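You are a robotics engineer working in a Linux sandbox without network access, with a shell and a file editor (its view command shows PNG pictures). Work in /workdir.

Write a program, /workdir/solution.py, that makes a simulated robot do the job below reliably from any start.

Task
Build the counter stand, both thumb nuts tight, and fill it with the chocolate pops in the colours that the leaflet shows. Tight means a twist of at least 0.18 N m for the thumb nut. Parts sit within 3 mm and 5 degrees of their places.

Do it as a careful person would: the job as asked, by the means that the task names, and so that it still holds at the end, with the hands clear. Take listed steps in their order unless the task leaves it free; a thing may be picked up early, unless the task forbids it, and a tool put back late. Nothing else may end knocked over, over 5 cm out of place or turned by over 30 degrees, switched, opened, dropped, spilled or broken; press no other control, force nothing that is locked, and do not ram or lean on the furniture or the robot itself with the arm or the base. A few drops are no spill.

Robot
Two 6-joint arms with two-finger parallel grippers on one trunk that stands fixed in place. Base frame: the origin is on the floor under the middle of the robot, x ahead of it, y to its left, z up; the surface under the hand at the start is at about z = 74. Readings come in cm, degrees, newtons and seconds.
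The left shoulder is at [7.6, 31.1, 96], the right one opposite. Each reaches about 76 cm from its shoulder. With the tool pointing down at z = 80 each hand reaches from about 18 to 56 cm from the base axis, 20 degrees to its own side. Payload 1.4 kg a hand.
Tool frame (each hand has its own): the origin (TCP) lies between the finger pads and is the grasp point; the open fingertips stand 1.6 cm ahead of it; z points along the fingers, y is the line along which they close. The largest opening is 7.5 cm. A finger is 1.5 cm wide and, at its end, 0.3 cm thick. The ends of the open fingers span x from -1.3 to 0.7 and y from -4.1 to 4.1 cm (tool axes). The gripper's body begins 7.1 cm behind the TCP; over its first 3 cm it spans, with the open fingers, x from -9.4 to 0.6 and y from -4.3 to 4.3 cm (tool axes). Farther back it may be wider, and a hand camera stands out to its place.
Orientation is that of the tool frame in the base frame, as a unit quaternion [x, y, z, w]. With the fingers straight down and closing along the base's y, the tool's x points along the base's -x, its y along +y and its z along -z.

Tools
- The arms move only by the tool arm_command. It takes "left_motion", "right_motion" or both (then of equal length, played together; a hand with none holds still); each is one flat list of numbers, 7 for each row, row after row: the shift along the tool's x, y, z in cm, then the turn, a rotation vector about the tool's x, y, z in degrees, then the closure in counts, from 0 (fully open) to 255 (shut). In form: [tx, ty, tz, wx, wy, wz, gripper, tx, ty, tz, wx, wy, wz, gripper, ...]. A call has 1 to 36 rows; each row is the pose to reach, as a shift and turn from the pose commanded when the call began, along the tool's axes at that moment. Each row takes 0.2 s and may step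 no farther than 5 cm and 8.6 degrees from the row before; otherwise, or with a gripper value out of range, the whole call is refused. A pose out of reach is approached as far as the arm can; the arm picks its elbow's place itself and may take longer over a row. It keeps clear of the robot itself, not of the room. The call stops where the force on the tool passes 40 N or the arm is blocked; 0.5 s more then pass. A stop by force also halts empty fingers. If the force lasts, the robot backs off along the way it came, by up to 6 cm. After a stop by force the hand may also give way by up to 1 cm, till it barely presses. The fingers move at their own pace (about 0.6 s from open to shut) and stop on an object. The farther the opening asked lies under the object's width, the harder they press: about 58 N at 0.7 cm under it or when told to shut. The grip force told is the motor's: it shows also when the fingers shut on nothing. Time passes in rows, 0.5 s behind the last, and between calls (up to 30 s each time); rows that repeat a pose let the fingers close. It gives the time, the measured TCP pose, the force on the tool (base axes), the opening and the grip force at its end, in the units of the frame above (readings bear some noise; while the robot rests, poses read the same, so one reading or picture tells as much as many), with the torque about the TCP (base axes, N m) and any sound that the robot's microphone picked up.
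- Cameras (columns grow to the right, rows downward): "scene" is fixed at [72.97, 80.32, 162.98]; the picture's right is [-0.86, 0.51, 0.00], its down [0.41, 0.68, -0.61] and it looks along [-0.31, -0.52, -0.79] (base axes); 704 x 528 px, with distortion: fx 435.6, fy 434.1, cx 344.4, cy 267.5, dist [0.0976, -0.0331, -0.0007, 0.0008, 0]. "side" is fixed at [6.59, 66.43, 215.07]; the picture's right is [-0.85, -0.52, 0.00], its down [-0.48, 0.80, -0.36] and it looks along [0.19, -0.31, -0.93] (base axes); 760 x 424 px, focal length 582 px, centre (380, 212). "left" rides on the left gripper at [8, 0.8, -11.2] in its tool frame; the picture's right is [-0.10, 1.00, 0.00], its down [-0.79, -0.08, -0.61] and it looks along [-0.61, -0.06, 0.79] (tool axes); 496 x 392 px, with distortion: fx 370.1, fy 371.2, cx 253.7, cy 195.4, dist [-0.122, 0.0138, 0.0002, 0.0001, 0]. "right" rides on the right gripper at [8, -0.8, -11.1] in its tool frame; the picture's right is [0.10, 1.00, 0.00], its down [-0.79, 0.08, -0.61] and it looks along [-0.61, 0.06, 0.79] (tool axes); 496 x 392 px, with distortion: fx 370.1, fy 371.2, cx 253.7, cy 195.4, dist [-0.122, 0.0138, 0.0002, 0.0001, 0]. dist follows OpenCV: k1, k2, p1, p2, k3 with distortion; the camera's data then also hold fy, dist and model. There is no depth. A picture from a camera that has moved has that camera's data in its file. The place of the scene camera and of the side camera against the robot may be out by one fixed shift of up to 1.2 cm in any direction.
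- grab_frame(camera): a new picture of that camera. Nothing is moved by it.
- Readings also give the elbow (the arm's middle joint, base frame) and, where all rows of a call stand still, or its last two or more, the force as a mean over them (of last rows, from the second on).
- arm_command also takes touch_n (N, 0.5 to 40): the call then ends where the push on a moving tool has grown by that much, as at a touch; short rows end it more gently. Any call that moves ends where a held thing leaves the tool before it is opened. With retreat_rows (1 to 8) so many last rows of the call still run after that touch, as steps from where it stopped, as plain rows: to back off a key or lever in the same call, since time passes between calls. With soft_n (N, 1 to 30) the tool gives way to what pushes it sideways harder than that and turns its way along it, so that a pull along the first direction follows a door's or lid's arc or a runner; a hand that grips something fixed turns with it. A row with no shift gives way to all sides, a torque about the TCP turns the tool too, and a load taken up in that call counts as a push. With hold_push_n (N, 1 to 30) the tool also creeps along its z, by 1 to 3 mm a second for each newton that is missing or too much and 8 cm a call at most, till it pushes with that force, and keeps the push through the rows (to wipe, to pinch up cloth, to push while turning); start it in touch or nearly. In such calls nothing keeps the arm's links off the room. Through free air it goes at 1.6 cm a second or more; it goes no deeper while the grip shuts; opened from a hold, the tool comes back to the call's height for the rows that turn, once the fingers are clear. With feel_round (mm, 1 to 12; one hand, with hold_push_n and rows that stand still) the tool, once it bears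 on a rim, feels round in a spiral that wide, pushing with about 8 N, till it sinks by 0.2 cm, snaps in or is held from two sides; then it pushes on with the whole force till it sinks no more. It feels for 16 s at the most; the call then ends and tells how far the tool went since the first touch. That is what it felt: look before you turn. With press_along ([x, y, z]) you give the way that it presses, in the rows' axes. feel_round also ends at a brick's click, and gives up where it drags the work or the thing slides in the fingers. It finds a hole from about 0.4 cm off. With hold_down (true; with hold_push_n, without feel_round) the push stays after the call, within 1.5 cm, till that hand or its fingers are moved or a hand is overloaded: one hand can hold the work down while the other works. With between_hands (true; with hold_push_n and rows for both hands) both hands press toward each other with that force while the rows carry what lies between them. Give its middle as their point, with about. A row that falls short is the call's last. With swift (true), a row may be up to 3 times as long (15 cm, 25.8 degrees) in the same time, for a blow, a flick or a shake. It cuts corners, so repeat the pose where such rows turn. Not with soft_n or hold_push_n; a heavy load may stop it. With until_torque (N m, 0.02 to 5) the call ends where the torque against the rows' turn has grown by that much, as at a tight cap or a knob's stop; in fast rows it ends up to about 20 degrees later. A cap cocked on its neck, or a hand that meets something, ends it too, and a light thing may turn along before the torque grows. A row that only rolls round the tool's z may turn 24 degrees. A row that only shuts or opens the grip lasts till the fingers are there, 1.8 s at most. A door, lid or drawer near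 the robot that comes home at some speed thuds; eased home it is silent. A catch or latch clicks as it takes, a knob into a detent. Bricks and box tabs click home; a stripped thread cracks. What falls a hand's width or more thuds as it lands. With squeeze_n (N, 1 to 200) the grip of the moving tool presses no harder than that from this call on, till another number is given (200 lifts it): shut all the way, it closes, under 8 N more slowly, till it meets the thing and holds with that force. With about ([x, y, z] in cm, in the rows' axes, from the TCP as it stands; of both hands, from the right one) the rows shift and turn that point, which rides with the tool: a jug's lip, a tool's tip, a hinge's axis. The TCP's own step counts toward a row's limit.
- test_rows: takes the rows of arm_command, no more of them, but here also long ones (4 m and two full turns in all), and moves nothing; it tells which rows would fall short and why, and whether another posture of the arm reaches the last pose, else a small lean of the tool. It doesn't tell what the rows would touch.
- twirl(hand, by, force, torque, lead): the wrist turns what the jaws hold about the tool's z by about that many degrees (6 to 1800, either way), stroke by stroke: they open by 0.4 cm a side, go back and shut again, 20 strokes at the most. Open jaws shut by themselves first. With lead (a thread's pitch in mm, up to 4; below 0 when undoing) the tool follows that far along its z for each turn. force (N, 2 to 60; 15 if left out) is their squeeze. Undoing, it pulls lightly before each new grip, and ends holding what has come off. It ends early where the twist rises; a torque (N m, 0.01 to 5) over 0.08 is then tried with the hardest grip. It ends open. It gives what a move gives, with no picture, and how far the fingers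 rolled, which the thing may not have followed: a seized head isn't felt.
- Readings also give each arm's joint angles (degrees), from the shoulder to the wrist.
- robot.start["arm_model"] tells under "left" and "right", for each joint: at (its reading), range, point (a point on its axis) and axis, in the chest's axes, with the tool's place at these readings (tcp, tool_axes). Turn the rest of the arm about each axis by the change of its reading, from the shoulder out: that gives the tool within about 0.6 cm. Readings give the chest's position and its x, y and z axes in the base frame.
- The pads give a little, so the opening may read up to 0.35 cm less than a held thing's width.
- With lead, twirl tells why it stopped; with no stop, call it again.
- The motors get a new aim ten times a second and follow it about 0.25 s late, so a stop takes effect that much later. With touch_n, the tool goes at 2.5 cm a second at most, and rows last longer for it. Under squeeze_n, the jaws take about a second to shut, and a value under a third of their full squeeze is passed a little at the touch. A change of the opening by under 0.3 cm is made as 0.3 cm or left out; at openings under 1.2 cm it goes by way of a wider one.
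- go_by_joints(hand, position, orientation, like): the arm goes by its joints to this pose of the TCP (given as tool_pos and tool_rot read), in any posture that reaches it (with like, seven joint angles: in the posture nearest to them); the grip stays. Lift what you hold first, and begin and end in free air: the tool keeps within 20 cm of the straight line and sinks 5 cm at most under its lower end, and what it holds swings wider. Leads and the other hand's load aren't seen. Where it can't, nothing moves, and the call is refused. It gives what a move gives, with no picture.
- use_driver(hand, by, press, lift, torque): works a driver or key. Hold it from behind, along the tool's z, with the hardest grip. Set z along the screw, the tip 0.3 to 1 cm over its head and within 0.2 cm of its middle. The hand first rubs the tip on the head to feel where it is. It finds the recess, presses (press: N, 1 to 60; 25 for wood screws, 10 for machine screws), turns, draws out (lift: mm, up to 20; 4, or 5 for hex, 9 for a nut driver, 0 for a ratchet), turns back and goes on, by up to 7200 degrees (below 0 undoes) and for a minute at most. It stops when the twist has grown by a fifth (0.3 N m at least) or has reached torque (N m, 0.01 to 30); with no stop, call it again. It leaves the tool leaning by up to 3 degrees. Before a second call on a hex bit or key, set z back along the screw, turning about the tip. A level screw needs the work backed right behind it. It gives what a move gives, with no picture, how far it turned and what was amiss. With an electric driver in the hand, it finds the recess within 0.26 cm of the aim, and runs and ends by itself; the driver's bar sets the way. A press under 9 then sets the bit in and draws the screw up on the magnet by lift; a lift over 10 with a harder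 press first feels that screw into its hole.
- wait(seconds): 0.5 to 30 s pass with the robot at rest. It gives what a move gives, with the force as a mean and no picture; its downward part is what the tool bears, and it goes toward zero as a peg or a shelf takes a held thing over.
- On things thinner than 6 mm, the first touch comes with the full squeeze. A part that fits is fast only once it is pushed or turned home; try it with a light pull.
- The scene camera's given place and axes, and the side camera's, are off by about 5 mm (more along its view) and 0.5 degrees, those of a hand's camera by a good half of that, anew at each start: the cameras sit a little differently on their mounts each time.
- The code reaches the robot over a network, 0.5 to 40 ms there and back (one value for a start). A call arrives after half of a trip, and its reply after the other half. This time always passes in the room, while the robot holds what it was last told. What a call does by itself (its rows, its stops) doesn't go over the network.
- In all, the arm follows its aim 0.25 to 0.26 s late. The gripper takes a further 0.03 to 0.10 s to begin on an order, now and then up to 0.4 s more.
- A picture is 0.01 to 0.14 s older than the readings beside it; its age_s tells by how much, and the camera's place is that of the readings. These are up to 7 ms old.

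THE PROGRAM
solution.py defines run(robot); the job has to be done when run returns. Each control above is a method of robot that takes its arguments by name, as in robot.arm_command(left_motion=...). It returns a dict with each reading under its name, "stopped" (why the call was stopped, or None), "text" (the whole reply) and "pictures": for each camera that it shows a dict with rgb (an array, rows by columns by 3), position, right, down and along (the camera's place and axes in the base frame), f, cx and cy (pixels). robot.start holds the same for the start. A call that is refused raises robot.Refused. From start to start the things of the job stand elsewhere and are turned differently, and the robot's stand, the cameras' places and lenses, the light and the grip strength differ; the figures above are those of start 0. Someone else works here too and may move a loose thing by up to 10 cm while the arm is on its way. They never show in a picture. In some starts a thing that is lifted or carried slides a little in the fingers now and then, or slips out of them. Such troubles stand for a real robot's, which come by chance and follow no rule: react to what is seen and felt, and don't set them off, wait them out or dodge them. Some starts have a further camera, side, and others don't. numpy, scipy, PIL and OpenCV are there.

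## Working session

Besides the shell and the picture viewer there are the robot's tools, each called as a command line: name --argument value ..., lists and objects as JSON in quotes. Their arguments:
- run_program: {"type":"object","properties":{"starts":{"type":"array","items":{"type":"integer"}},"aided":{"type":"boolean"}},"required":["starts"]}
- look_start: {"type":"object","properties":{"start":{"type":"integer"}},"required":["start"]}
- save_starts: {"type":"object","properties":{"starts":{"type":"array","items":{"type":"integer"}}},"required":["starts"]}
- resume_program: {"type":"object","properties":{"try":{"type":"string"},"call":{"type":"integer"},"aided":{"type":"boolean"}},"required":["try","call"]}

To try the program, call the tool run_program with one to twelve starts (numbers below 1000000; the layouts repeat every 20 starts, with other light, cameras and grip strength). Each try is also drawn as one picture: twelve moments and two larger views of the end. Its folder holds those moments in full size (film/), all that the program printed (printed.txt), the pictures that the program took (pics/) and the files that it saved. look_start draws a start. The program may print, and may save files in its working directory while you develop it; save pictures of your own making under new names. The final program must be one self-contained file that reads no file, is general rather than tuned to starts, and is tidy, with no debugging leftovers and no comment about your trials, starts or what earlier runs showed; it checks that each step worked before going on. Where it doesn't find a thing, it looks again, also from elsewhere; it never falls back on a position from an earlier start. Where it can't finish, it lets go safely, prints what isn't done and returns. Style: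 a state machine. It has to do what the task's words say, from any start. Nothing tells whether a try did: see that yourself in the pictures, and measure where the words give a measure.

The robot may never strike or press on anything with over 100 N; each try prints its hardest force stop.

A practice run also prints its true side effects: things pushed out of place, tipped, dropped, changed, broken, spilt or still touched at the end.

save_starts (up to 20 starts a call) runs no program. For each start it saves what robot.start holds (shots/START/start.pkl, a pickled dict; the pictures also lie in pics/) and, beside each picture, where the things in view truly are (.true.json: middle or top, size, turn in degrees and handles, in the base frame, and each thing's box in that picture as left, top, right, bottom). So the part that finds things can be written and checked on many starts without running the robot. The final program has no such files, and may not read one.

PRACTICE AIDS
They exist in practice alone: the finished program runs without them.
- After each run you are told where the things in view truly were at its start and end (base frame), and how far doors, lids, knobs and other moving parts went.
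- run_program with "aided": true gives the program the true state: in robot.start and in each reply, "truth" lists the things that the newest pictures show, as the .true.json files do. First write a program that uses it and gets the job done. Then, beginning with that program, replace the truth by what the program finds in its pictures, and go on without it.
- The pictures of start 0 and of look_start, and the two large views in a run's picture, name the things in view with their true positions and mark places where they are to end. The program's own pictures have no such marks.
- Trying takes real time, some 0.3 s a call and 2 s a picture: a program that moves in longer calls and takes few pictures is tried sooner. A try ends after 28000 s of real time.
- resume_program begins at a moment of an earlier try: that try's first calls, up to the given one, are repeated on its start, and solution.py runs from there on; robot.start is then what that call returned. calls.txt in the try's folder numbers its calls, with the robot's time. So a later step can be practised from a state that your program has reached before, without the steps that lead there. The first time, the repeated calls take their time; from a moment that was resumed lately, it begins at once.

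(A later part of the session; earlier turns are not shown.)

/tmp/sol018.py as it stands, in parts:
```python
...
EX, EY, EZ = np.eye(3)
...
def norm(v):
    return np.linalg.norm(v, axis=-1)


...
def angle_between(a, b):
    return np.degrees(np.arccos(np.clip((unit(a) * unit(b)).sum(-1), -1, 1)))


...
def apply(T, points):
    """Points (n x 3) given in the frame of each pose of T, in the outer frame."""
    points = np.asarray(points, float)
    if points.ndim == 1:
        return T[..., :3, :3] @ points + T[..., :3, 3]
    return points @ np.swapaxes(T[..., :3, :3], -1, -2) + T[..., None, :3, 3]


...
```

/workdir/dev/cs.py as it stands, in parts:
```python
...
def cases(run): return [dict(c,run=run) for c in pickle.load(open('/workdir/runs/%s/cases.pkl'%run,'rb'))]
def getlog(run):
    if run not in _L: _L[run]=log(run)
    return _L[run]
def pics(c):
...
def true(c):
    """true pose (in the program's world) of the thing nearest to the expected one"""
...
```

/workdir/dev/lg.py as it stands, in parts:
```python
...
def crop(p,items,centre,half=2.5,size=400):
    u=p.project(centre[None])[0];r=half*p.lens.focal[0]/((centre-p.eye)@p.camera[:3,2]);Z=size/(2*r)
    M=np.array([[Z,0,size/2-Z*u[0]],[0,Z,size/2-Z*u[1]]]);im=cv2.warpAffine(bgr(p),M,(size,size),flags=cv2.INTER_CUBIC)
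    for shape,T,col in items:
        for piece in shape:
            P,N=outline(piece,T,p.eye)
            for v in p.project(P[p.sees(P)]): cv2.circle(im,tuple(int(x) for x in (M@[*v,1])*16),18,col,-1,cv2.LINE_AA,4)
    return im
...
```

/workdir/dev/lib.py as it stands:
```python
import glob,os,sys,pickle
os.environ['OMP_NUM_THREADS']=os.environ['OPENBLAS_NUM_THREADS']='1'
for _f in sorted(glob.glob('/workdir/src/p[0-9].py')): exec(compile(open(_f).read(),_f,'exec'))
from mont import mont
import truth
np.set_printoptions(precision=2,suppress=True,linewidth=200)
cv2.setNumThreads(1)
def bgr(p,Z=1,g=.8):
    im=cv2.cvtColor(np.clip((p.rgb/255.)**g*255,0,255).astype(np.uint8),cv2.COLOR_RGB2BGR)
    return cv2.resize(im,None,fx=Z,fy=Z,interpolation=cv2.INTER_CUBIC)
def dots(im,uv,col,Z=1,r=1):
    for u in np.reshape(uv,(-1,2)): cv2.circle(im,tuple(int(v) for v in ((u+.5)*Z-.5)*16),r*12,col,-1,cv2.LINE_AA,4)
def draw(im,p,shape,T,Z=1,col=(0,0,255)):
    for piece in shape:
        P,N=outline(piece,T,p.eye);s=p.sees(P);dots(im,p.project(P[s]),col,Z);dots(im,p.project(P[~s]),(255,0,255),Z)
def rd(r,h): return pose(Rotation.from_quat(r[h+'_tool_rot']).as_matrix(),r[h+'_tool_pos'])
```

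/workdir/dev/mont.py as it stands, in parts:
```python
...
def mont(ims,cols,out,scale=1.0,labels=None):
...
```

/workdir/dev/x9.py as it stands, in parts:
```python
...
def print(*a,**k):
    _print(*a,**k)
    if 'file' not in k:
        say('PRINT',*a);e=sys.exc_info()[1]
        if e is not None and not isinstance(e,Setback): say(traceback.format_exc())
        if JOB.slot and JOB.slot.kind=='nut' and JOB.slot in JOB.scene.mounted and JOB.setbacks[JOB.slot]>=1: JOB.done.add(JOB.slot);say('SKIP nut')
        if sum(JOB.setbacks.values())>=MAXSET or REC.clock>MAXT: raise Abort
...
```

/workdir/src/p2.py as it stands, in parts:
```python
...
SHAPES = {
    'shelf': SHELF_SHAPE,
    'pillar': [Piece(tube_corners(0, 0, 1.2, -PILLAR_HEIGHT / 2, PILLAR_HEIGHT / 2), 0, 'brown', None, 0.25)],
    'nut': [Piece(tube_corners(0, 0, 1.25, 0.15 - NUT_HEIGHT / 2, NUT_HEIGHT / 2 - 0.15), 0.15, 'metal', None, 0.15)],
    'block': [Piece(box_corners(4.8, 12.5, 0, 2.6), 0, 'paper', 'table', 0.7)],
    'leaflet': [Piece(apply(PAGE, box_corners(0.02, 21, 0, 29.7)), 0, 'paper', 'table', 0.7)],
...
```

```bash
cd /workdir/dev; cat dbg.py x9.py; cat cs.py show.py c1.py ed.py build.sh
```

```text
# ---- development harness
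import pickle,time,traceback
np.set_printoptions(precision=2,suppress=True,linewidth=220)
cv2.setNumThreads(1)
class Abort(BaseException): pass
MAXCALLS=2200
class Recorder:
    def __init__(s,robot):
        s._r=robot;s.start=robot.start;s.Refused=robot.Refused;s.log=[('start',{},robot.start)];s.n=0;s.mark=0;s.truth={};s.clock=robot.start.get('clock',0);s.take(robot.start)
    def take(s,r):
        s.clock=r.get('clock',s.clock)
        if r.get('truth'): s.last_truth=r['truth']
    def __getattr__(s,name):
        f=getattr(s._r,name)
        def call(**k):
            if s.n>MAXCALLS or s.n>getattr(s,'mark',0)+330: raise Abort
            r=f(**k);s.n+=1;s.take(r);d=dict(r)
            if d.get('pictures'): d['pictures']={c:{**p,'rgb':cv2.imencode('.png',p['rgb'])[1]} for c,p in d['pictures'].items()}
            s.log.append((name,k,d))
            if r.get('stopped'): say('STOP',r['stopped'])
            if any(w in r.get('text','').lower() for w in('sound','hear','thud','click','crack')): say('TEXT',[l for l in r['text'].splitlines() if any(w in l.lower() for w in('sound','hear','thud','click','crack'))])
            return r
        return call
REC=None
def say(*a):
    with open('dbg.txt','a') as f: print('[%d %.0fs]'%(REC.n,REC.clock),*[('%.2f'%x if isinstance(x,float) else x) for x in a],file=f)
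def overlay(p,items,name,centre=None,Z=2):
    im=cv2.cvtColor(np.clip((p.rgb/255.)**.8*255,0,255).astype(np.uint8),cv2.COLOR_RGB2BGR);im=cv2.resize(im,None,fx=Z,fy=Z,interpolation=cv2.INTER_CUBIC)
    for shape,T,col in items:
        for piece in shape:
            P,N=outline(piece,T,p.eye)
            for u in p.project(P[p.sees(P)]): cv2.circle(im,tuple(int(v) for v in((u+.5)*Z-.5)*16),18,col,-1,cv2.LINE_AA,4)
    cv2.imwrite('d%04d_%s.jpg'%(REC.n,name),im,[1,92])
def harness(robot,body):
    global REC
    REC=Recorder(robot);t=time.process_time()
    try: body(REC)
    except Abort: say('ABORT')
    except Exception: say(traceback.format_exc());print(traceback.format_exc()[-700:])
    finally:
        say('END cpu',time.process_time()-t,'MB',__import__('resource').getrusage(0).ru_maxrss//1024);pickle.dump(CASES,open('cases.pkl','wb'));pickle.dump(REC.log,open('log.pkl','wb'))
import io
class _P(pickle.Pickler):
    def persistent_id(s,o):
        if isinstance(o,type) and o.__name__ in globals() and globals()[o.__name__] is o and o.__name__ not in('Rotation',): return o.__name__
        if o is Calibration.Sight: return 'Sight'
        if isinstance(o,Recorder): return 'REC'
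        if isinstance(o,Picture): return 'PIC'
class _U(pickle.Unpickler):
    def persistent_load(s,n): return REC if n=='REC' else None if n=='PIC' else Calibration.Sight if n=='Sight' else globals()[n]
def snap(o,rig):
    r=rig.reply;rig.reply={k:v for k,v in r.items() if k!='pictures'};_P(open('s%04d.pkl'%REC.n,'wb')).dump(o);rig.reply=r
def unsnap(run,n):
    REC.n=n;return _U(open('/workdir/runs/%s/s%04d.pkl'%(run,n),'rb')).load()
def tell(name,near=None,stand=None):
    """true centre of a thing in the true stand frame"""
    T=[t for r in REC.log[-3:] for t in r[2].get('truth') or []][::-1];b=[t for t in T if t['name']=='stand base']
    if not b: return None
    S=flat(*b[0]['centre'][:2],b[0]['yaw']+90);C=[(apply(inv(S),np.array(t['centre'],float)),t['tilt'],t['yaw']) for t in T if name in t['name']]
    return min(C,key=lambda c:norm(c[0]-near)) if C else None
def wrap(cls,name,after=None,before=None):
    f=getattr(cls,name) if cls else globals()[name]
    def g(*a,**k):
        m=before and before(*a,**k);r=f(*a,**k);after and after(r,m,*a,**k);return r
    setattr(cls,name,g) if cls else globals().__setitem__(name,g)
wrap(None,'fit_camera',lambda r,C,p,shape,T,reach:say(' cam',p.hand,'reach %d'%reach,r[2].sum(),len(r[2]),twist_to(C,p.camera)),lambda p,*a:p.camera)
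def _refit(r,m,P,kind,T,*a):
    say(' refit',kind,twist_to(T,r[0]),float(r[1]))
    for p in P: overlay(p,[(SHAPES[kind],r[0],(0,0,255))]+([(BASE_SHAPE,p.camera@inv(p.on_stand),(255,255,0))] if p.on_stand is not None else []),p.hand)
wrap(None,'refit',_refit)
def _slide(r,m,g,h,T,*a,**k): say('  slide',h,'aim-now',twist_to(g.tool(h),g.aimed(h)),'at',g.tool(h)[:3,3],'F',np.array(g.reply[h+'_wrist_force']).round(0))
wrap(Rig,'slide',_slide)
wrap(Rig,'set_gap',lambda r,m,g,h,*a,**k:say('  gap',h,a,r,g.reply[h+'_gripper_force']))
CASES=[]
def _numbered(r,m,g,h): r.n=len(REC.log)-1
wrap(Rig,'picture',_numbered)
def _case(r,m,P,kind,T,doubt,reach):
    f=sys._getframe(1);names=[]
    while f and len(names)<12: names.append(f.f_code.co_name);f=f.f_back
    names=[n for n in names if n!='g']
    CASES.append(dict(n=len(REC.log)-1,who=names[:3],kind=kind,T=T,doubt=doubt,reach=reach,result=r,stand=JOB.scene.stand,tool={h:JOB.rig.tool(h) for h in HANDS},solids=[tuple(s) for s in JOB.scene.solids()],
        pics=[dict(n=p.n,hand=p.hand,q=p.q,gap=p.gap,camera=p.camera,doubt=p.doubt,blockers=p.blockers,on_stand=p.on_stand,tones=list(p.lens.table_tones)) for p in P]))
    if len(CASES)%10==0: pickle.dump(CASES,open('cases.pkl','wb'))
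import sys
wrap(None,'refit',_case)
wrap(Job,'run',None,lambda j,s:globals().__setitem__('JOB',j))
def _state(name):
    def before(j):
        REC.mark=REC.n
        if REC.clock>MAXT: raise Abort
        say('STATE',name,j.slot and (j.slot.kind,j.slot.x,float(j.slot.y)));snap(j,j.rig)
        if name=='drag': say('PLAN drag',j.thing.kind,j.thing.point,j.plan.shift,'tilt %.0f'%angle_between(j.plan.first[:3,2],-EZ))
        if name=='pick': say('PLAN',j.thing.kind,j.thing.point,j.plan.hand,float(j.plan.merit),'relay' if j.resting else '','w',j.plan.width,'tilt %.0f'%angle_between((j.thing.pose@inv(j.plan.grip))[:3,2],-EZ),'%.0f'%angle_between((j.plan.target@inv(j.plan.grip))[:3,2],-EZ))
    def after(r,m,j):
        if name=='survey': say('STOCK',[(t.kind,t.point.round(1).tolist(),round(float(t.merit),2)) for t in j.scene.loose],len(j.scene.spots),[t.kind for t in j.endangered],''.join(s.kind[0] for s in j.slots))
    wrap(Job,name,after,before);getattr(Job,name).__name__=name
for _n in 'survey drag pick set_down put put_aside screw recover check finish'.split(): _state(_n)
wrap(Job,'seen_at',lambda r,m,j,slot,seat,P:say('SEEN',slot.kind,r[0].point-seat[:3,3],'tilt %.1f'%angle_between(r[0].pose[:3,2],EZ),float(r[0].merit),bool(r[1]),'TRUE',tell(slot.kind,r[0].point-2.95*EZ*(slot.kind in FLAVOURS))))
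def _route(r,m,g,h,goal,solids):
    if r is None: say('NOROUTE',h,g.q(h),goal,g.room(h,np.array([g.q(h),goal]),solids));_P(open('route%04d.pkl'%REC.n,'wb')).dump((h,goal,solids,{k:v for k,v in g.reply.items() if k!='pictures'},g.load,g.calibration))
wrap(Rig,'route',_route)
def _true(H):
    T=inv(H.scene.stand)@H.rig.tool(H.hold.hand)@H.hold.grip;c=apply(T,-2.95*EZ*(H.hold.kind in FLAVOURS));return c,'%.1f'%angle_between(T[:3,2],EZ),'TRUE',tell(H.hold.kind,c)
wrap(Hands,'measure',lambda r,m,H,P:say(' MEAS',*_true(H)))
wrap(Hands,'lower',lambda r,m,H,goal,mouth,*a:say('LOWER',H.hold.kind,float(r),'mouth',float(mouth),twist_to(H.rig.tool(H.hold.hand),goal),*_true(H)))
wrap(Hands,'in_socket',lambda r,m,H,s:say('INSOCK',bool(r)))
wrap(Hands,'rub',lambda r,m,H,g:say('RUB',r,*_true(H)))
wrap(Hands,'nut_height',lambda r,m,H,h,slot:say(' NUT',float(r),tell('nut',np.array(slot[1:4]))))
wrap(Hands,'wind',lambda r,m,H,h,first,c,span,p,i:say(' WIND',r,h,span,'tilt %.0f'%angle_between(first[:3,2],-EZ)))
wrap(Rig,'trace',lambda r,m,g,h,P,*a,**k:'until_torque' in k and say('  turn',twist_to(g.tool(h),P[-1]),'F',np.array(g.reply[h+'_wrist_force']).round(0),'Mz',g.twist(h),'gap',g.gap(h),g.reply[h+'_gripper_force']))
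_print=print
def print(*a,**k):
    _print(*a,**k)
    if 'file' not in k:
        say('PRINT',*a);e=sys.exc_info()[1]
        if e is not None and not isinstance(e,Setback): say(traceback.format_exc())
        if JOB.slot and JOB.slot.kind=='nut' and JOB.slot in JOB.scene.mounted and JOB.setbacks[JOB.slot]>=1: JOB.done.add(JOB.slot);say('SKIP nut')
        if sum(JOB.setbacks.values())>=MAXSET or REC.clock>MAXT: raise Abort
MAXSET=4;MAXT=2700
RESUME=None
MODE='all'
def body(robot):
    if RESUME: j=unsnap(*RESUME[:2]);j.rig.reply=robot.start;j.run(getattr(j,RESUME[2]))
    else:
        j=Job(robot)
        if MODE=='pops':
            f=Job.survey
            def survey(j):
                r=f(j);j.slots=[s for s in j.slots if s.x<0];return r
            Job.survey=survey
        j.run(j.start)
def run(robot): harness(robot,body)
"""cases: recorded refit calls"""
from lg import *
_L={}
def cases(run): return [dict(c,run=run) for c in pickle.load(open('/workdir/runs/%s/cases.pkl'%run,'rb'))]
def getlog(run):
    if run not in _L: _L[run]=log(run)
    return _L[run]
def pics(c):
    L=getlog(c['run']);P=[]
    for d in c['pics']:
        data=dict(L[d['n']][2]['pictures'][d['hand']]);data['rgb']=cv2.imdecode(data['rgb'],1)
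        key=(c['run'],d['hand'])
        if key not in _L: _L[key]=Lens(data)
        lens=_L[key];lens.table_tones=d['tones']
        p=Picture(data['rgb'],lens,d['hand'],d['q'],d['gap'],d['camera'],d['doubt']);p.blockers=d['blockers'];p.on_stand=d['on_stand'];P.append(p)
    return P
def true(c):
    """true pose (in the program's world) of the thing nearest to the expected one"""
    L=getlog(c['run']);n=c['n'];T=[t for r in L[max(n-2,0):n+1] for t in r[2].get('truth') or []][::-1]
    b=[t for r in L[n::-1] for t in r[2].get('truth') or [] if t['name']=='stand base'][0]
    S=flat(*b['centre'][:2],b['yaw']+90)
    if S[:3,0]@c['stand'][:3,0]<0: S=S@pose(rot(180*EZ))
    W=c['stand']@inv(S);O=[]
    for t in T:
        if c['kind'] in t['name']:
            O.append((apply(W,np.array(t['centre'],float)),t['tilt'],t['yaw']))
    pop=c['kind'] in FLAVOURS
    return min(O,key=lambda o:norm(o[0]-apply(c['T'],-2.95*EZ*pop))) if O else None
import sys,glob,cv2
from mont import mont
F=[]
for a in sys.argv[3:]:
    r,p=a.split(':');
    for q in p.split(','): F+=sorted(glob.glob('/workdir/runs/%s/d%04d_*.jpg'%(r,int(q))))
mont([cv2.imread(f) for f in F],int(sys.argv[1]),'/workdir/v/a.png',float(sys.argv[2]),[f[-26:-4] for f in F])
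"""c1.py who runs...: refit recorded cases with the present code"""
from cs import *
import time
who=sys.argv[1];ims=[];bad=[]
for run in sys.argv[2:]:
  last=None
  for c in cases(run):
    w=c['who'][0]+('2' if len(c['pics'])>1 else '1')
    if w not in who.split(',') or c['n']==last or c['kind'] not in FLAVOURS: continue
    last=c['n'];P=pics(c);t=true(c);t0=time.time();T,m=refit(P,c['kind'],c['T'],*((spread([3,3,5],[.45]*3),22) if w=='find_again1' else (spread([3]*3,[.45,.45,.3]),18) if 'seen' in w else (c['doubt'],c['reach'])));dt=time.time()-t0
    def err(T): return '%s %5.1f'%(apply(T,-2.95*EZ)-t[0],angle_between(T[:3,2],EZ)-t[1]) if t else '-'
    print(run[-3:],c['n'],w,c['kind'],'old %.2f'%c['result'][1],err(c['result'][0]),'| new %.2f'%m,err(T),*(['tip',apply(T,-STICK*EZ)-apply(c['T'],-STICK*EZ),t and t[1]] if 'seen' in w else []))
    for p in P:
        im=crop(p,[(SHAPES[c['kind']]+RINGS[c['kind']],T,(0,0,255))],T[:3,3],2.4,200);cv2.putText(im,'%s %d %.2f'%(run[-3:],c['n'],m),(3,14),0,.5,(0,255,255));ims.append(im)
mont(ims[:70],10,'/workdir/v/a.png',1);print(dt)
def sub(f,a,b,n=1):
    f='/workdir/'+(f if '/' in f else 'src/%s.py'%f);s=open(f).read();assert s.count(a)>=1,(f,a);open(f,'w').write(s.replace(a,b,n))
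def cut(f,a,b,new):
    """replace from a up to (not including) b"""
    f='/workdir/'+(f if '/' in f else 'src/%s.py'%f);s=open(f).read();i=s.index(a);j=s.index(b,i+1) if b else len(s);open(f,'w').write(s[:i]+new+s[j:])
#!/bin/bash
cd /workdir; cat src/p[0-9].py > solution.py
for f in "$@"; do cat dev/$f.py >> solution.py; done
python -m py_compile solution.py && wc -l solution.py
```

```bash
cd /workdir/dev; cat lg.py | head -30; cat > tmp.py <<'E'
from cs import *
F={'126':[671,682,796,978],'128':[975,983],'132':[900,921,1031],'134':[97,154,975],'141':[1004],'143':[800,808]}
ims=[]
for s,ns in F.items():
  C=cases('021_start'+s)
  for n in ns:
    cc=[c for c in C if c['n']==n]
    for c in cc[:1]:
        P=pics(c);t=true(c)
        print(s,n,c['who'],c['kind'],len(P),['%.2f'%x['result'][1] for x in cc],'exp-true',t and (apply(c['T'],-2.95*EZ)-t[0]),'res-true',t and (apply(c['result'][0],-2.95*EZ)-t[0]),'tilt',t and t[1],'%.0f'%angle_between(c['T'][:3,2],EZ),'dist %.1f'%norm(P[0].eye-c['T'][:3,3]))
        for p in P:
            im=crop(p,[(SHAPES[c['kind']],c['T'],(255,255,0)),(SHAPES[c['kind']],c['result'][0],(0,0,255))],apply(c['T'],-2*EZ),6,360);cv2.putText(im,'%s %d %s'%(s,n,c['who'][0]),(3,14),0,.5,(0,255,255));ims.append(im)
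mont(ims,5,'/workdir/v/a.png',1)
E
python tmp.py
```

```text
from lib import *
import io
class _U(pickle.Unpickler):
    def persistent_load(s,n): return None if n in('REC','PIC') else Calibration.Sight if n=='Sight' else globals()[n]
def unsnap(run,n): return _U(open('/workdir/runs/%s/s%04d.pkl'%(run,n),'rb')).load()
def log(run): return pickle.load(open('/workdir/runs/%s/log.pkl'%run,'rb'))
def pic(L,n,rig,off=0):
    """picture of call n with the calibration of rig"""
    n-=off;h=L[n][1]['camera'];d=dict(L[n][2]['pictures'][h]);d['rgb']=cv2.imdecode(d['rgb'],1)
    m=n
    while h+'_tool_pos' not in L[m][2]: m-=1
    rig.reply=L[m][2];rig.rested=True
    class R:
        def grab_frame(s,camera): return {'pictures':{h:d}}
    rig.robot=R();return rig.picture(h)
def crop(p,items,centre,half=2.5,size=400):
    u=p.project(centre[None])[0];r=half*p.lens.focal[0]/((centre-p.eye)@p.camera[:3,2]);Z=size/(2*r)
    M=np.array([[Z,0,size/2-Z*u[0]],[0,Z,size/2-Z*u[1]]]);im=cv2.warpAffine(bgr(p),M,(size,size),flags=cv2.INTER_CUBIC)
    for shape,T,col in items:
        for piece in shape:
            P,N=outline(piece,T,p.eye)
            for v in p.project(P[p.sees(P)]): cv2.circle(im,tuple(int(x) for x in (M@[*v,1])*16),18,col,-1,cv2.LINE_AA,4)
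    return im
def snaps(run): return sorted(int(f[-8:-4]) for f in glob.glob('/workdir/runs/%s/s0*.pkl'%run))
126 671 ['measure', 'line_up', 'insert'] milk 2 ['0.13', '0.13'] exp-true [-0.28  0.05 -0.1 ] res-true [ 0.02  0.09 -0.07] tilt 1 1 dist 25.4
126 682 ['measure', 'line_up', 'insert'] milk 2 ['0.17', '0.17'] exp-true [-0.05 -0.04 -0.1 ] res-true [-0.05 -0.04 -0.11] tilt 1 1 dist 35.4
126 796 ['find_again', 'approach', 'pick'] milk 1 ['0.22'] exp-true [-0.06 -0.04  0.08] res-true [ 0.63  0.54 -0.56] tilt 106 105 dist 19.6
126 978 ['measure', 'measure_in_hand', 'set_down'] white 1 ['0.09', '0.09'] exp-true [-0.19  0.14  0.01] res-true [-0.14 -0.95 -0.88] tilt 86 81 dist 15.1
128 975 ['measure', 'measure_in_hand', 'pick'] milk 1 ['0.05', '0.05'] exp-true [-0.44  0.11  0.34] res-true [-0.14  0.15  0.29] tilt 81 83 dist 14.0
128 983 ['measure', 'measure_in_hand', 'set_down'] milk 1 ['0.07', '0.08'] exp-true [-0.51 -0.03  0.25] res-true [-0.24 -0.07  0.13] tilt 79 82 dist 14.0
132 900 ['measure', 'measure_in_hand', 'pick'] milk 1 ['0.19', '0.17'] exp-true [ 0.41 -0.04 -0.06] res-true [ 0.53 -0.02  0.04] tilt 80 83 dist 14.6
132 921 ['find_again', 'set_down', 'set_down'] milk 1 ['0.25'] exp-true [0.82 0.72 0.09] res-true [0.27 0.52 0.18] tilt 80 80 dist 17.2
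132 1031 ['measure', 'measure_in_hand', 'pick'] white 1 ['0.09', '0.18'] exp-true [ 0.24 -0.39  0.24] res-true [ 0.22  0.55 -0.35] tilt 81 84 dist 14.0
134 97 ['find_again', 'approach', 'drag'] milk 1 ['0.29'] exp-true [-0.09  0.01  0.17] res-true [ 0.11 -0.08  0.63] tilt 80 81 dist 22.9
134 154 ['find_again', 'approach', 'drag'] milk 1 ['0.20'] exp-true [0.1  0.21 0.01] res-true [0.31 0.1  0.56] tilt 80 80 dist 23.6
134 975 ['measure', 'measure_in_hand', 'pick'] milk 1 ['0.06', '0.07'] exp-true [-0.18  0.14 -0.04] res-true [ 0.18  0.05 -0.11] tilt 80 84 dist 14.7
141 1004 ['find_again', 'set_down', 'set_down'] milk 1 ['0.30'] exp-true [ 0.08 -0.37  0.09] res-true [ 0.24 -0.6   0.21] tilt 80 80 dist 16.3
143 800 ['measure', 'measure_in_hand', 'set_down'] milk 1 ['0.12', '0.12'] exp-true [-0.12 -0.18  0.32] res-true [-0.12  0.21 -0.09] tilt 78 81 dist 14.5
143 808 ['measure', 'measure_in_hand', 'set_down'] milk 1 ['0.09', '0.12'] exp-true [-0.35  0.15  0.15] res-true [-0.41  0.66 -0.32] tilt 78 80 dist 14.5
```

View /workdir/v/a.png

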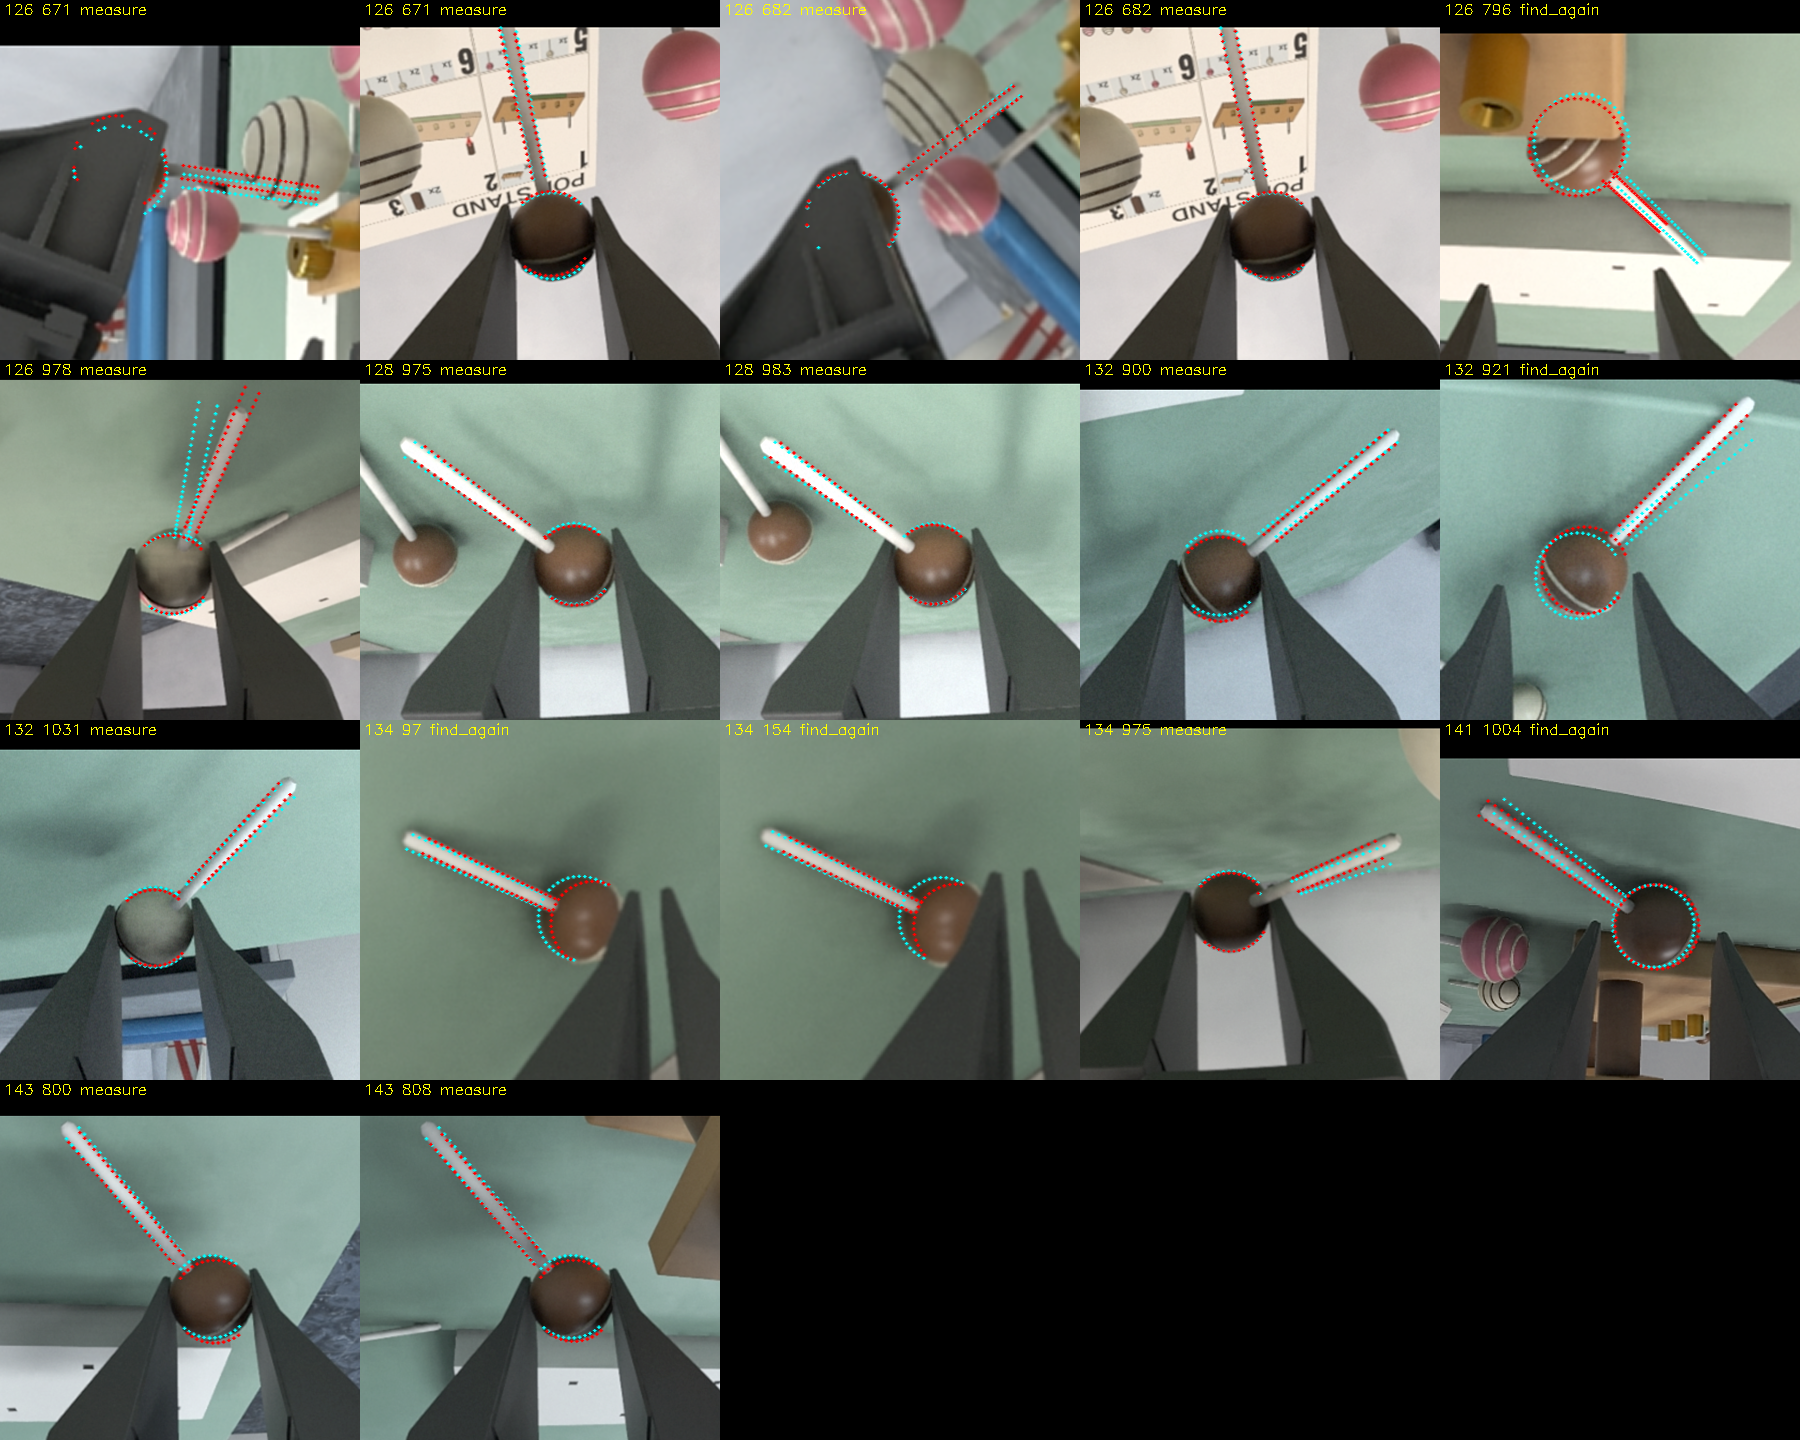

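```bash
cd /workdir/dev; cat > tmp.py <<'E'
from cs import *
F={'129':[136,302,389,416,528],'142':[300,311,350,581,655]}
ims=[]
for s,ns in F.items():
  C=cases('021_start'+s)
  for n in ns:
    cc=[c for c in C if c['n']==n]
    for c in cc[:1]:
        P=pics(c);t=true(c)
        print(s,n,c['who'],c['kind'],len(P),['%.2f'%x['result'][1] for x in cc],'exp-true',t and (c['T'][:3,3]-t[0]),'res-true',t and (c['result'][0][:3,3]-t[0]),'tilt',t and t[1],'%.0f'%angle_between(c['T'][:3,2],EZ),'dist %.1f'%norm(P[0].eye-c['T'][:3,3]))
        for p in P:
            im=crop(p,[(SHAPES[c['kind']],c['T'],(255,255,0)),(SHAPES[c['kind']],c['result'][0],(0,0,255))],c['T'][:3,3],14 if c['kind']=='shelf' else 4,360);cv2.putText(im,'%s %d %s'%(s,n,c['who'][0]),(3,14),0,.5,(0,255,255));ims.append(im)
L=getlog('021_start120')
for n in (186,187):
    for h,p in L[n][2]['pictures'].items(): ims.append(cv2.resize(cv2.imdecode(p['rgb'],1)[...,::-1],(360,360)))
mont(ims,5,'/workdir/v/a.png',1)
E
python tmp.py; grep -n "^\[1[6-8][0-9] " ../runs/021_start120/dbg.txt | grep -v slide | cut -c1-200 | tail -22
```

```text
129 136 ['find_again', 'approach', 'pick'] pillar 1 ['0.26'] exp-true [ 0.08 -0.2   0.09] res-true [ 0.27 -0.23  0.15] tilt 0 0 dist 19.4
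129 302 ['measure', 'measure_in_hand', 'pick'] shelf 1 ['0.17', '0.17'] exp-true [ 0.06  0.13 -0.67] res-true [ 0.09  0.14 -0.69] tilt 1 0 dist 16.2
129 389 ['nut_height', 'screw', 'screw'] nut 1 ['0.00'] exp-true [ 7.93 -5.16  8.98] res-true [ 7.93 -5.16  8.98] tilt 180 0 dist 14.8
142 300 ['measure', 'line_up', 'insert'] shelf 2 ['0.10', '0.10'] exp-true [ 0.09 -0.   -0.71] res-true [ 0.05  0.07 -0.91] tilt 1 1 dist 35.6
142 311 ['measure', 'line_up', 'insert'] shelf 2 ['0.18', '0.18'] exp-true [ 0.06  0.04 -0.78] res-true [ 0.05  0.   -0.86] tilt 1 1 dist 35.9
142 350 ['measure', 'line_up', 'insert'] shelf 2 ['0.14', '0.14'] exp-true [ 0.17  0.06 -0.75] res-true [ 0.08  0.08 -0.9 ] tilt 1 0 dist 39.4
142 581 ['find_again', 'approach', 'pick'] nut 1 ['0.00'] exp-true [-0.13 -0.    0.11] res-true [-0.37  0.01  0.1 ] tilt 0 0 dist 18.6
142 655 ['find_again', 'approach', 'pick'] nut 1 ['0.02'] exp-true [-0.21  0.04  0.03] res-true [-0.26 -0.06  0.08] tilt 0 0 dist 18.7
94:[160 254s]  cam right reach 11 226 421 [ 0.23  0.05 -0.12  0.07 -0.01  0.04]
95:[161 254s]  cam left reach 9 64 66 [ 0.1  -0.08 -0.02 -0.08 -0.08 -0.03]
96:[161 254s]  refit pillar [-0.26 -0.13 -0.    0.04 -0.08 -0.1 ] 0.68
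97:[161 254s]  MEAS [  4.23 -12.78  14.35] 0.4 TRUE (array([  4.18, -12.77,  14.3 ]), 0, 93.0)
118:[181 275s] LOWER pillar 0.03 mouth 7.20 [ 0.03 -0.04 -0.29 -0.    0.   -0.03] [  4.2  -12.5    4.73] 0.0 TRUE (array([  4.18, -12.47,   4.7 ]), 0, 94.0)
120:[183 277s]   gap left (np.float64(3.2),) 3.18 0.10
122:[186 280s]  cam right reach 20 156 371 [ 0.11 -0.05 -0.12 -0.02  0.03  0.03]
123:[187 280s]  cam left reach 16 49 67 [ 0.03  0.02 -0.02  0.   -0.01 -0.06]
124:[187 280s] PRINT put: the stand is not where it was
125:[187 280s] STATE recover ('pillar', 4.2, -12.5)
```

View /workdir/v/a.png

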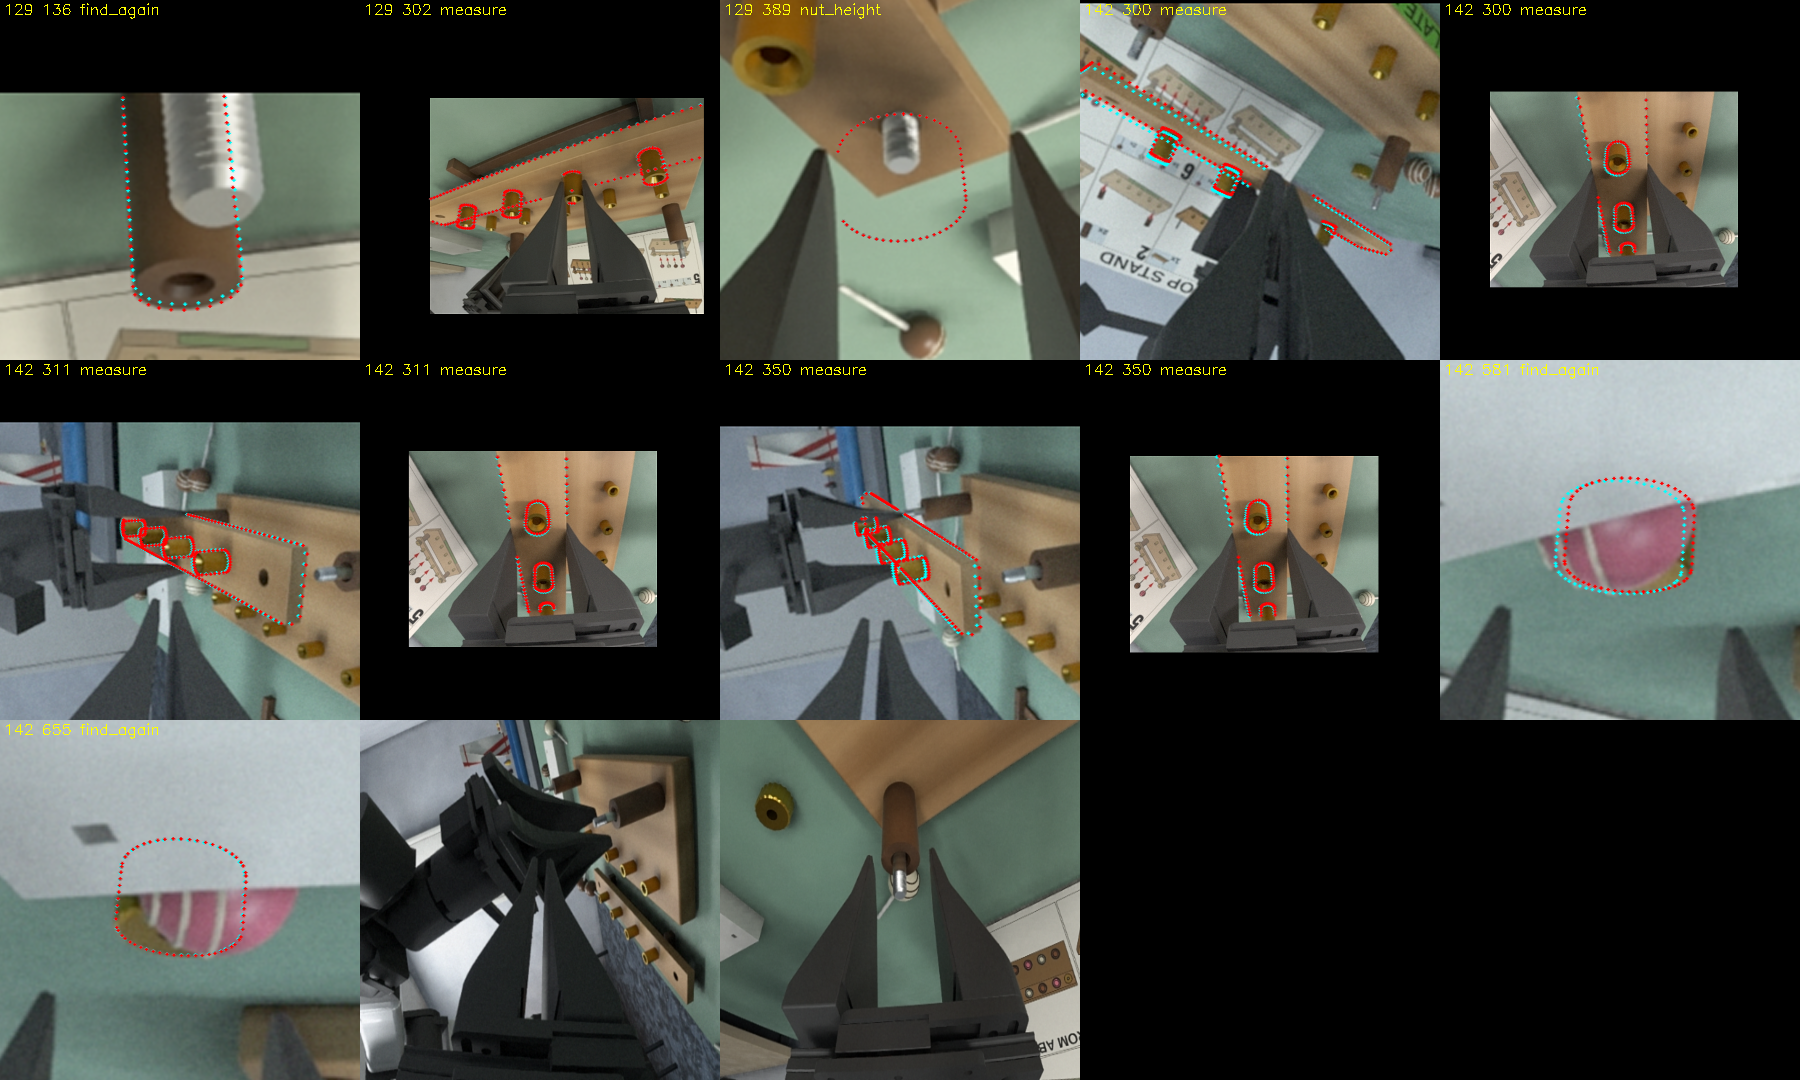

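```bash
cd /workdir/runs; awk -F'[[ ]' '$2>=335 && $2<=420' 021_start129/dbg.txt | grep -v ' cam ' | cut -c1-190 | grep -v "  slide" | tail -50; echo; awk -F'[[ ]' '$2>=862 && $2<=905' 021_start141/dbg.txt | grep -v ' cam ' | cut -c1-190 | tail -42
```

```text
[336 511s] LOWER shelf -0.03 mouth 2.20 [ 0.02 -0.01 -0.   -0.06 -0.07  0.03] [4.26 0.07 7.67] 0.0 TRUE (array([ 4.2 , -0.03,  8.6 ]), 1, -91.0)
[338 513s]   gap left (np.float64(2.2),) 2.27 0.00
[342 516s]  refit shelf [-0.01 -0.07  0.22 -0.01  0.01  0.  ] 0.26
[342 516s] SEEN shelf [-0.01  0.01  0.  ] tilt 0.1 0.26 True TRUE (array([ 4.2 , -0.03,  8.6 ]), 0, -91.0)
[342 516s] STATE pick ('nut', 4.2, 12.5)
[342 516s] PLAN nut [37.17 34.26 74.84] left 35.60  w 2.80 tilt 21 21
[343 519s]   gap left (np.float64(4.1),) 4.07 0.10
[346 523s]  refit nut [ 0.13 -0.38 -0.6  -0.    0.02  0.05] 0.90
[349 527s]   gap left (0, 40) 2.79 37.40
[352 530s]  refit nut [ 0.13 -0.02  0.06  0.03 -0.01  0.05] 0.84
[352 530s]  MEAS [-18.48  20.3    3.48] 0.9 TRUE (array([-18.16,  20.39,   3.3 ]), 1, -36.0)
[352 530s] STATE put ('nut', 4.2, 12.5)
[357 539s]  refit nut [-0.12 -1.72  0.04  0.09  0.   -0.07] 0.38
[357 539s]  refit nut [-0.43 -2.52 -0.06  0.16 -0.02 -0.13] 0.41
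[357 539s]  MEAS [ 4.34 12.46 12.97] 2.2 TRUE (array([ 4.38, 12.48, 12.9 ]), 1, 23.0)
[365 548s] LOWER nut 0.07 mouth 0.50 [-0.08  0.3   0.11 -0.02  0.05 -0.07] [ 4.23 12.45  9.77] 0.3 TRUE (array([ 4.28, 12.38,  9.7 ]), 0, 24.0)
[367 550s]   gap left (np.float64(3.5999999999999996),) 3.59 0.10
[371 552s]  refit nut [ 0.5   0.29  0.1   0.01 -0.07  0.08] 0.84
[371 552s] SEEN nut [ 0.01 -0.07  0.08] tilt 0.6 0.84 True TRUE (array([ 4.28, 12.38,  9.7 ]), 0, 24.0)
[371 552s] STATE screw ('nut', 4.2, 12.5)
[373 560s]   gap left (3.9,) 3.87 0.10
[376 564s]  refit nut [ 0.05  0.5  -0.22  0.04 -0.03  0.09] 0.82
[376 564s]  NUT 0.79 (array([ 4.28, 12.38,  9.7 ]), 0, 24.0)
[379 567s]  refit nut [ 0.26  0.5  -0.07  0.04 -0.05 -0.01] 0.83
[379 567s]  NUT 0.78 (array([ 4.28, 12.38,  9.7 ]), 0, 24.0)
[382 573s]   gap left (0, 40) 2.75 33.20
[383 576s]   turn [-1.08 -4.1   0.01  1.58 -0.38 -0.61] F [-1. -0.  0.] Mz 0.00 gap 2.75 33.00
[384 580s]   turn [-0.45  2.96 -0.33 -1.08 -0.3  -1.91] F [-3.  2.  7.] Mz 0.03 gap 2.73 32.40
[386 582s]   gap left (3.9,) 3.92 0.00
[386 582s]  WIND False left 135.00 tilt 21
[387 587s]   turn [ 0.59 -0.56  0.46  0.64  0.08 -0.09] F [-4.  1.  1.] Mz 0.01 gap 3.89 0.00
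[389 588s]  refit nut [0. 0. 0. 0. 0. 0.] 0.00
[389 588s] PRINT screw: the nut is not seen on its rod
[389 588s] STATE recover ('nut', 4.2, 12.5)
[391 594s]   gap left (0.4, 3) 0.35 0.00
[392 595s]   gap right (0.4, 3) 0.48 0.10
[407 611s]  refit nut [-0.03  0.14 -0.01  0.11 -0.1   0.03] 0.00
[407 611s] SEEN nut [ 0.12 -0.1   0.03] tilt 0.1 0.00 False TRUE (array([-3.81, 17.54,  0.8 ]), 180, 94.0)
[410 614s]  refit nut [-0.7  -0.79  0.07  0.14 -0.01 -0.24] 0.00
[410 614s] SEEN nut [ 0.14 -0.01 -0.24] tilt 1.1 0.00 False TRUE (array([-3.81, 17.54,  0.8 ]), 180, 94.0)
[413 620s]  refit nut [-0.51 -0.82  0.13  0.02 -0.18 -0.06] 0.00
[413 620s] SEEN nut [ 0.02 -0.17 -0.06] tilt 1.0 0.00 False TRUE (array([-3.81, 17.54,  0.8 ]), 180, 94.0)
[416 625s] PRINT recover: the nut does not sit in its place
[416 625s] STATE recover ('nut', 4.2, 12.5)
[418 628s]   gap left (0.4, 3) 0.35 0.10
[419 629s]   gap right (0.4, 3) 0.48 0.10

[864 1329s]  refit milk [ 2.2   2.   -0.06  0.06  0.24  0.08] 0.62
[864 1329s]  MEAS [-3.95 -5.06  8.07] 2.3 TRUE (array([-3.99, -5.46,  8.4 ]), 4, 117.0)
[864 1329s] INSOCK False
[865 1331s]   slide left aim-now [-0.14 -0.24  0.08  0.1  -0.1   0.14] at [45.36  7.25 88.69] F [ 1.  1. -1.]
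[868 1332s]  refit milk [-1.62 -2.39  0.21 -0.17  0.05  0.17] 0.62
[868 1332s]  MEAS [-4.32 -5.07 11.01] 0.7 TRUE (array([-4.39, -5.45, 11.1 ]), 4, 117.0)
[869 1334s]   slide left aim-now [ 0.3   0.57 -0.1  -0.13  0.08 -0.54] at [45.64  6.86 88.22] F [-1.  1. -0.]
[870 1335s]   slide left aim-now [ 0.49  0.55  0.16 -0.07  0.19 -0.62] at [45.47  6.81 87.52] F [-0.  1. -0.]
[871 1336s]   slide left aim-now [ 0.62  0.63  0.15 -0.11  0.15 -0.64] at [45.52  6.94 87.15] F [-1. -0.  1.]
[872 1337s]   slide left aim-now [ 0.72  0.71  0.01 -0.1   0.15 -0.62] at [45.49  6.96 86.88] F [-0. -0.  0.]
[873 1338s]   slide left aim-now [ 0.12  0.2  -0.27 -0.03  0.03 -0.4 ] at [45.43  7.07 86.4 ] F [ 0.  1. -0.]
[874 1339s]   slide left aim-now [ 0.48  0.47 -0.38 -0.17  0.15 -0.51] at [45.63  6.85 86.26] F [ 0. -2.  0.]
[875 1340s]   slide left aim-now [ 0.73  0.61 -0.35 -0.19  0.22 -0.54] at [45.57  6.84 86.04] F [-0. -0. -0.]
[876 1341s]   slide left aim-now [ 0.72  0.67 -0.18 -0.23  0.28 -0.56] at [45.57  6.85 85.74] F [ 0. -1. -1.]
[877 1342s]   slide left aim-now [ 0.74  0.73  0.04 -0.23  0.31 -0.61] at [45.52  6.88 85.36] F [0. 1. 0.]
[878 1343s]   slide left aim-now [ 0.83  0.82  0.06 -0.22  0.28 -0.69] at [45.49  6.95 85.19] F [-0.  0.  0.]
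[879 1344s]   slide left aim-now [ 0.79  0.74  0.26 -0.25  0.26 -0.64] at [45.53  6.97 84.88] F [ 0. -2. -0.]
[880 1345s]   slide left aim-now [ 0.57  0.33  0.07 -0.22  0.24 -0.49] at [45.49  6.98 84.49] F [-1.  0. -1.]
[881 1346s]   slide left aim-now [ 0.6   0.39 -0.07 -0.26  0.25 -0.5 ] at [45.55  6.93 84.24] F [0. 0. 0.]
[882 1346s]   slide left aim-now [ 0.73  0.62 -0.25 -0.28  0.23 -0.63] at [45.55  6.96 84.12] F [-0. -0.  0.]
[882 1346s] LOWER milk -0.20 mouth 1.80 [ 0.11  0.19 -0.26 -0.05 -0.02  0.2 ] [-4.14 -5.39  6.45] 0.2 TRUE (array([-4.41, -5.85,  6.6 ]), 9, 114.0)
[885 1348s]  refit milk [-4.93  3.19 -1.13 -0.07  0.17  0.4 ] 0.68
[885 1348s]  MEAS [-4.35 -5.57  6.88] 5.9 TRUE (array([-4.41, -5.85,  6.6 ]), 9, 114.0)
[885 1348s] INSOCK True
[886 1349s]   slide left aim-now [ 0.08  0.19 -0.01 -0.09  0.04 -0.28] at [45.62  6.89 84.25] F [-0.  1.  0.]
[887 1350s]   gap left (np.float64(3.8),) 3.81 0.00
[888 1352s]   slide left aim-now [ 0.38  0.49 -0.18 -0.3   0.14 -0.23] at [43.6   6.44 86.98] F [ 1. -0. -1.]
[891 1353s]  refit milk [-4.02 -3.93  0.03 -0.41  0.14 -0.12] 0.01
[891 1353s] SEEN milk [-0.41  0.15 -0.12] tilt 5.6 0.01 False TRUE (array([-2.29, -5.32,  3.1 ]), 80, 131.0)
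[895 1365s]  refit milk [-7.5  -1.81  0.05 -0.24 -0.04 -0.65] 0.02
[895 1365s] SEEN milk [-0.24 -0.03 -0.65] tilt 7.7 0.02 False TRUE (array([-2.29, -5.32,  3.1 ]), 80, 131.0)
[898 1368s]  refit milk [ 3.44 -7.8  -0.06 -0.46 -0.23 -0.59] 0.03
[898 1368s] SEEN milk [-0.46 -0.22 -0.59] tilt 8.5 0.03 False TRUE (array([-2.29, -5.32,  3.1 ]), 80, 131.0)
[901 1372s]  refit milk [  6.85 -10.58  -0.03   0.84  -0.36   0.43] 0.05
[901 1372s] SEEN milk [ 0.83 -0.38  0.43] tilt 12.6 0.05 False TRUE (array([-2.29, -5.32,  3.1 ]), 80, 131.0)
[904 1376s] PRINT put: the milk does not sit in its place
[904 1376s] STATE recover ('milk', -4.2, -5.4)
[905 1378s]   slide right aim-now [-0.02 -0.1  -0.12  0.04 -0.02  0.3 ] at [42.34  9.73 93.77] F [ 0. -1. -0.]
```

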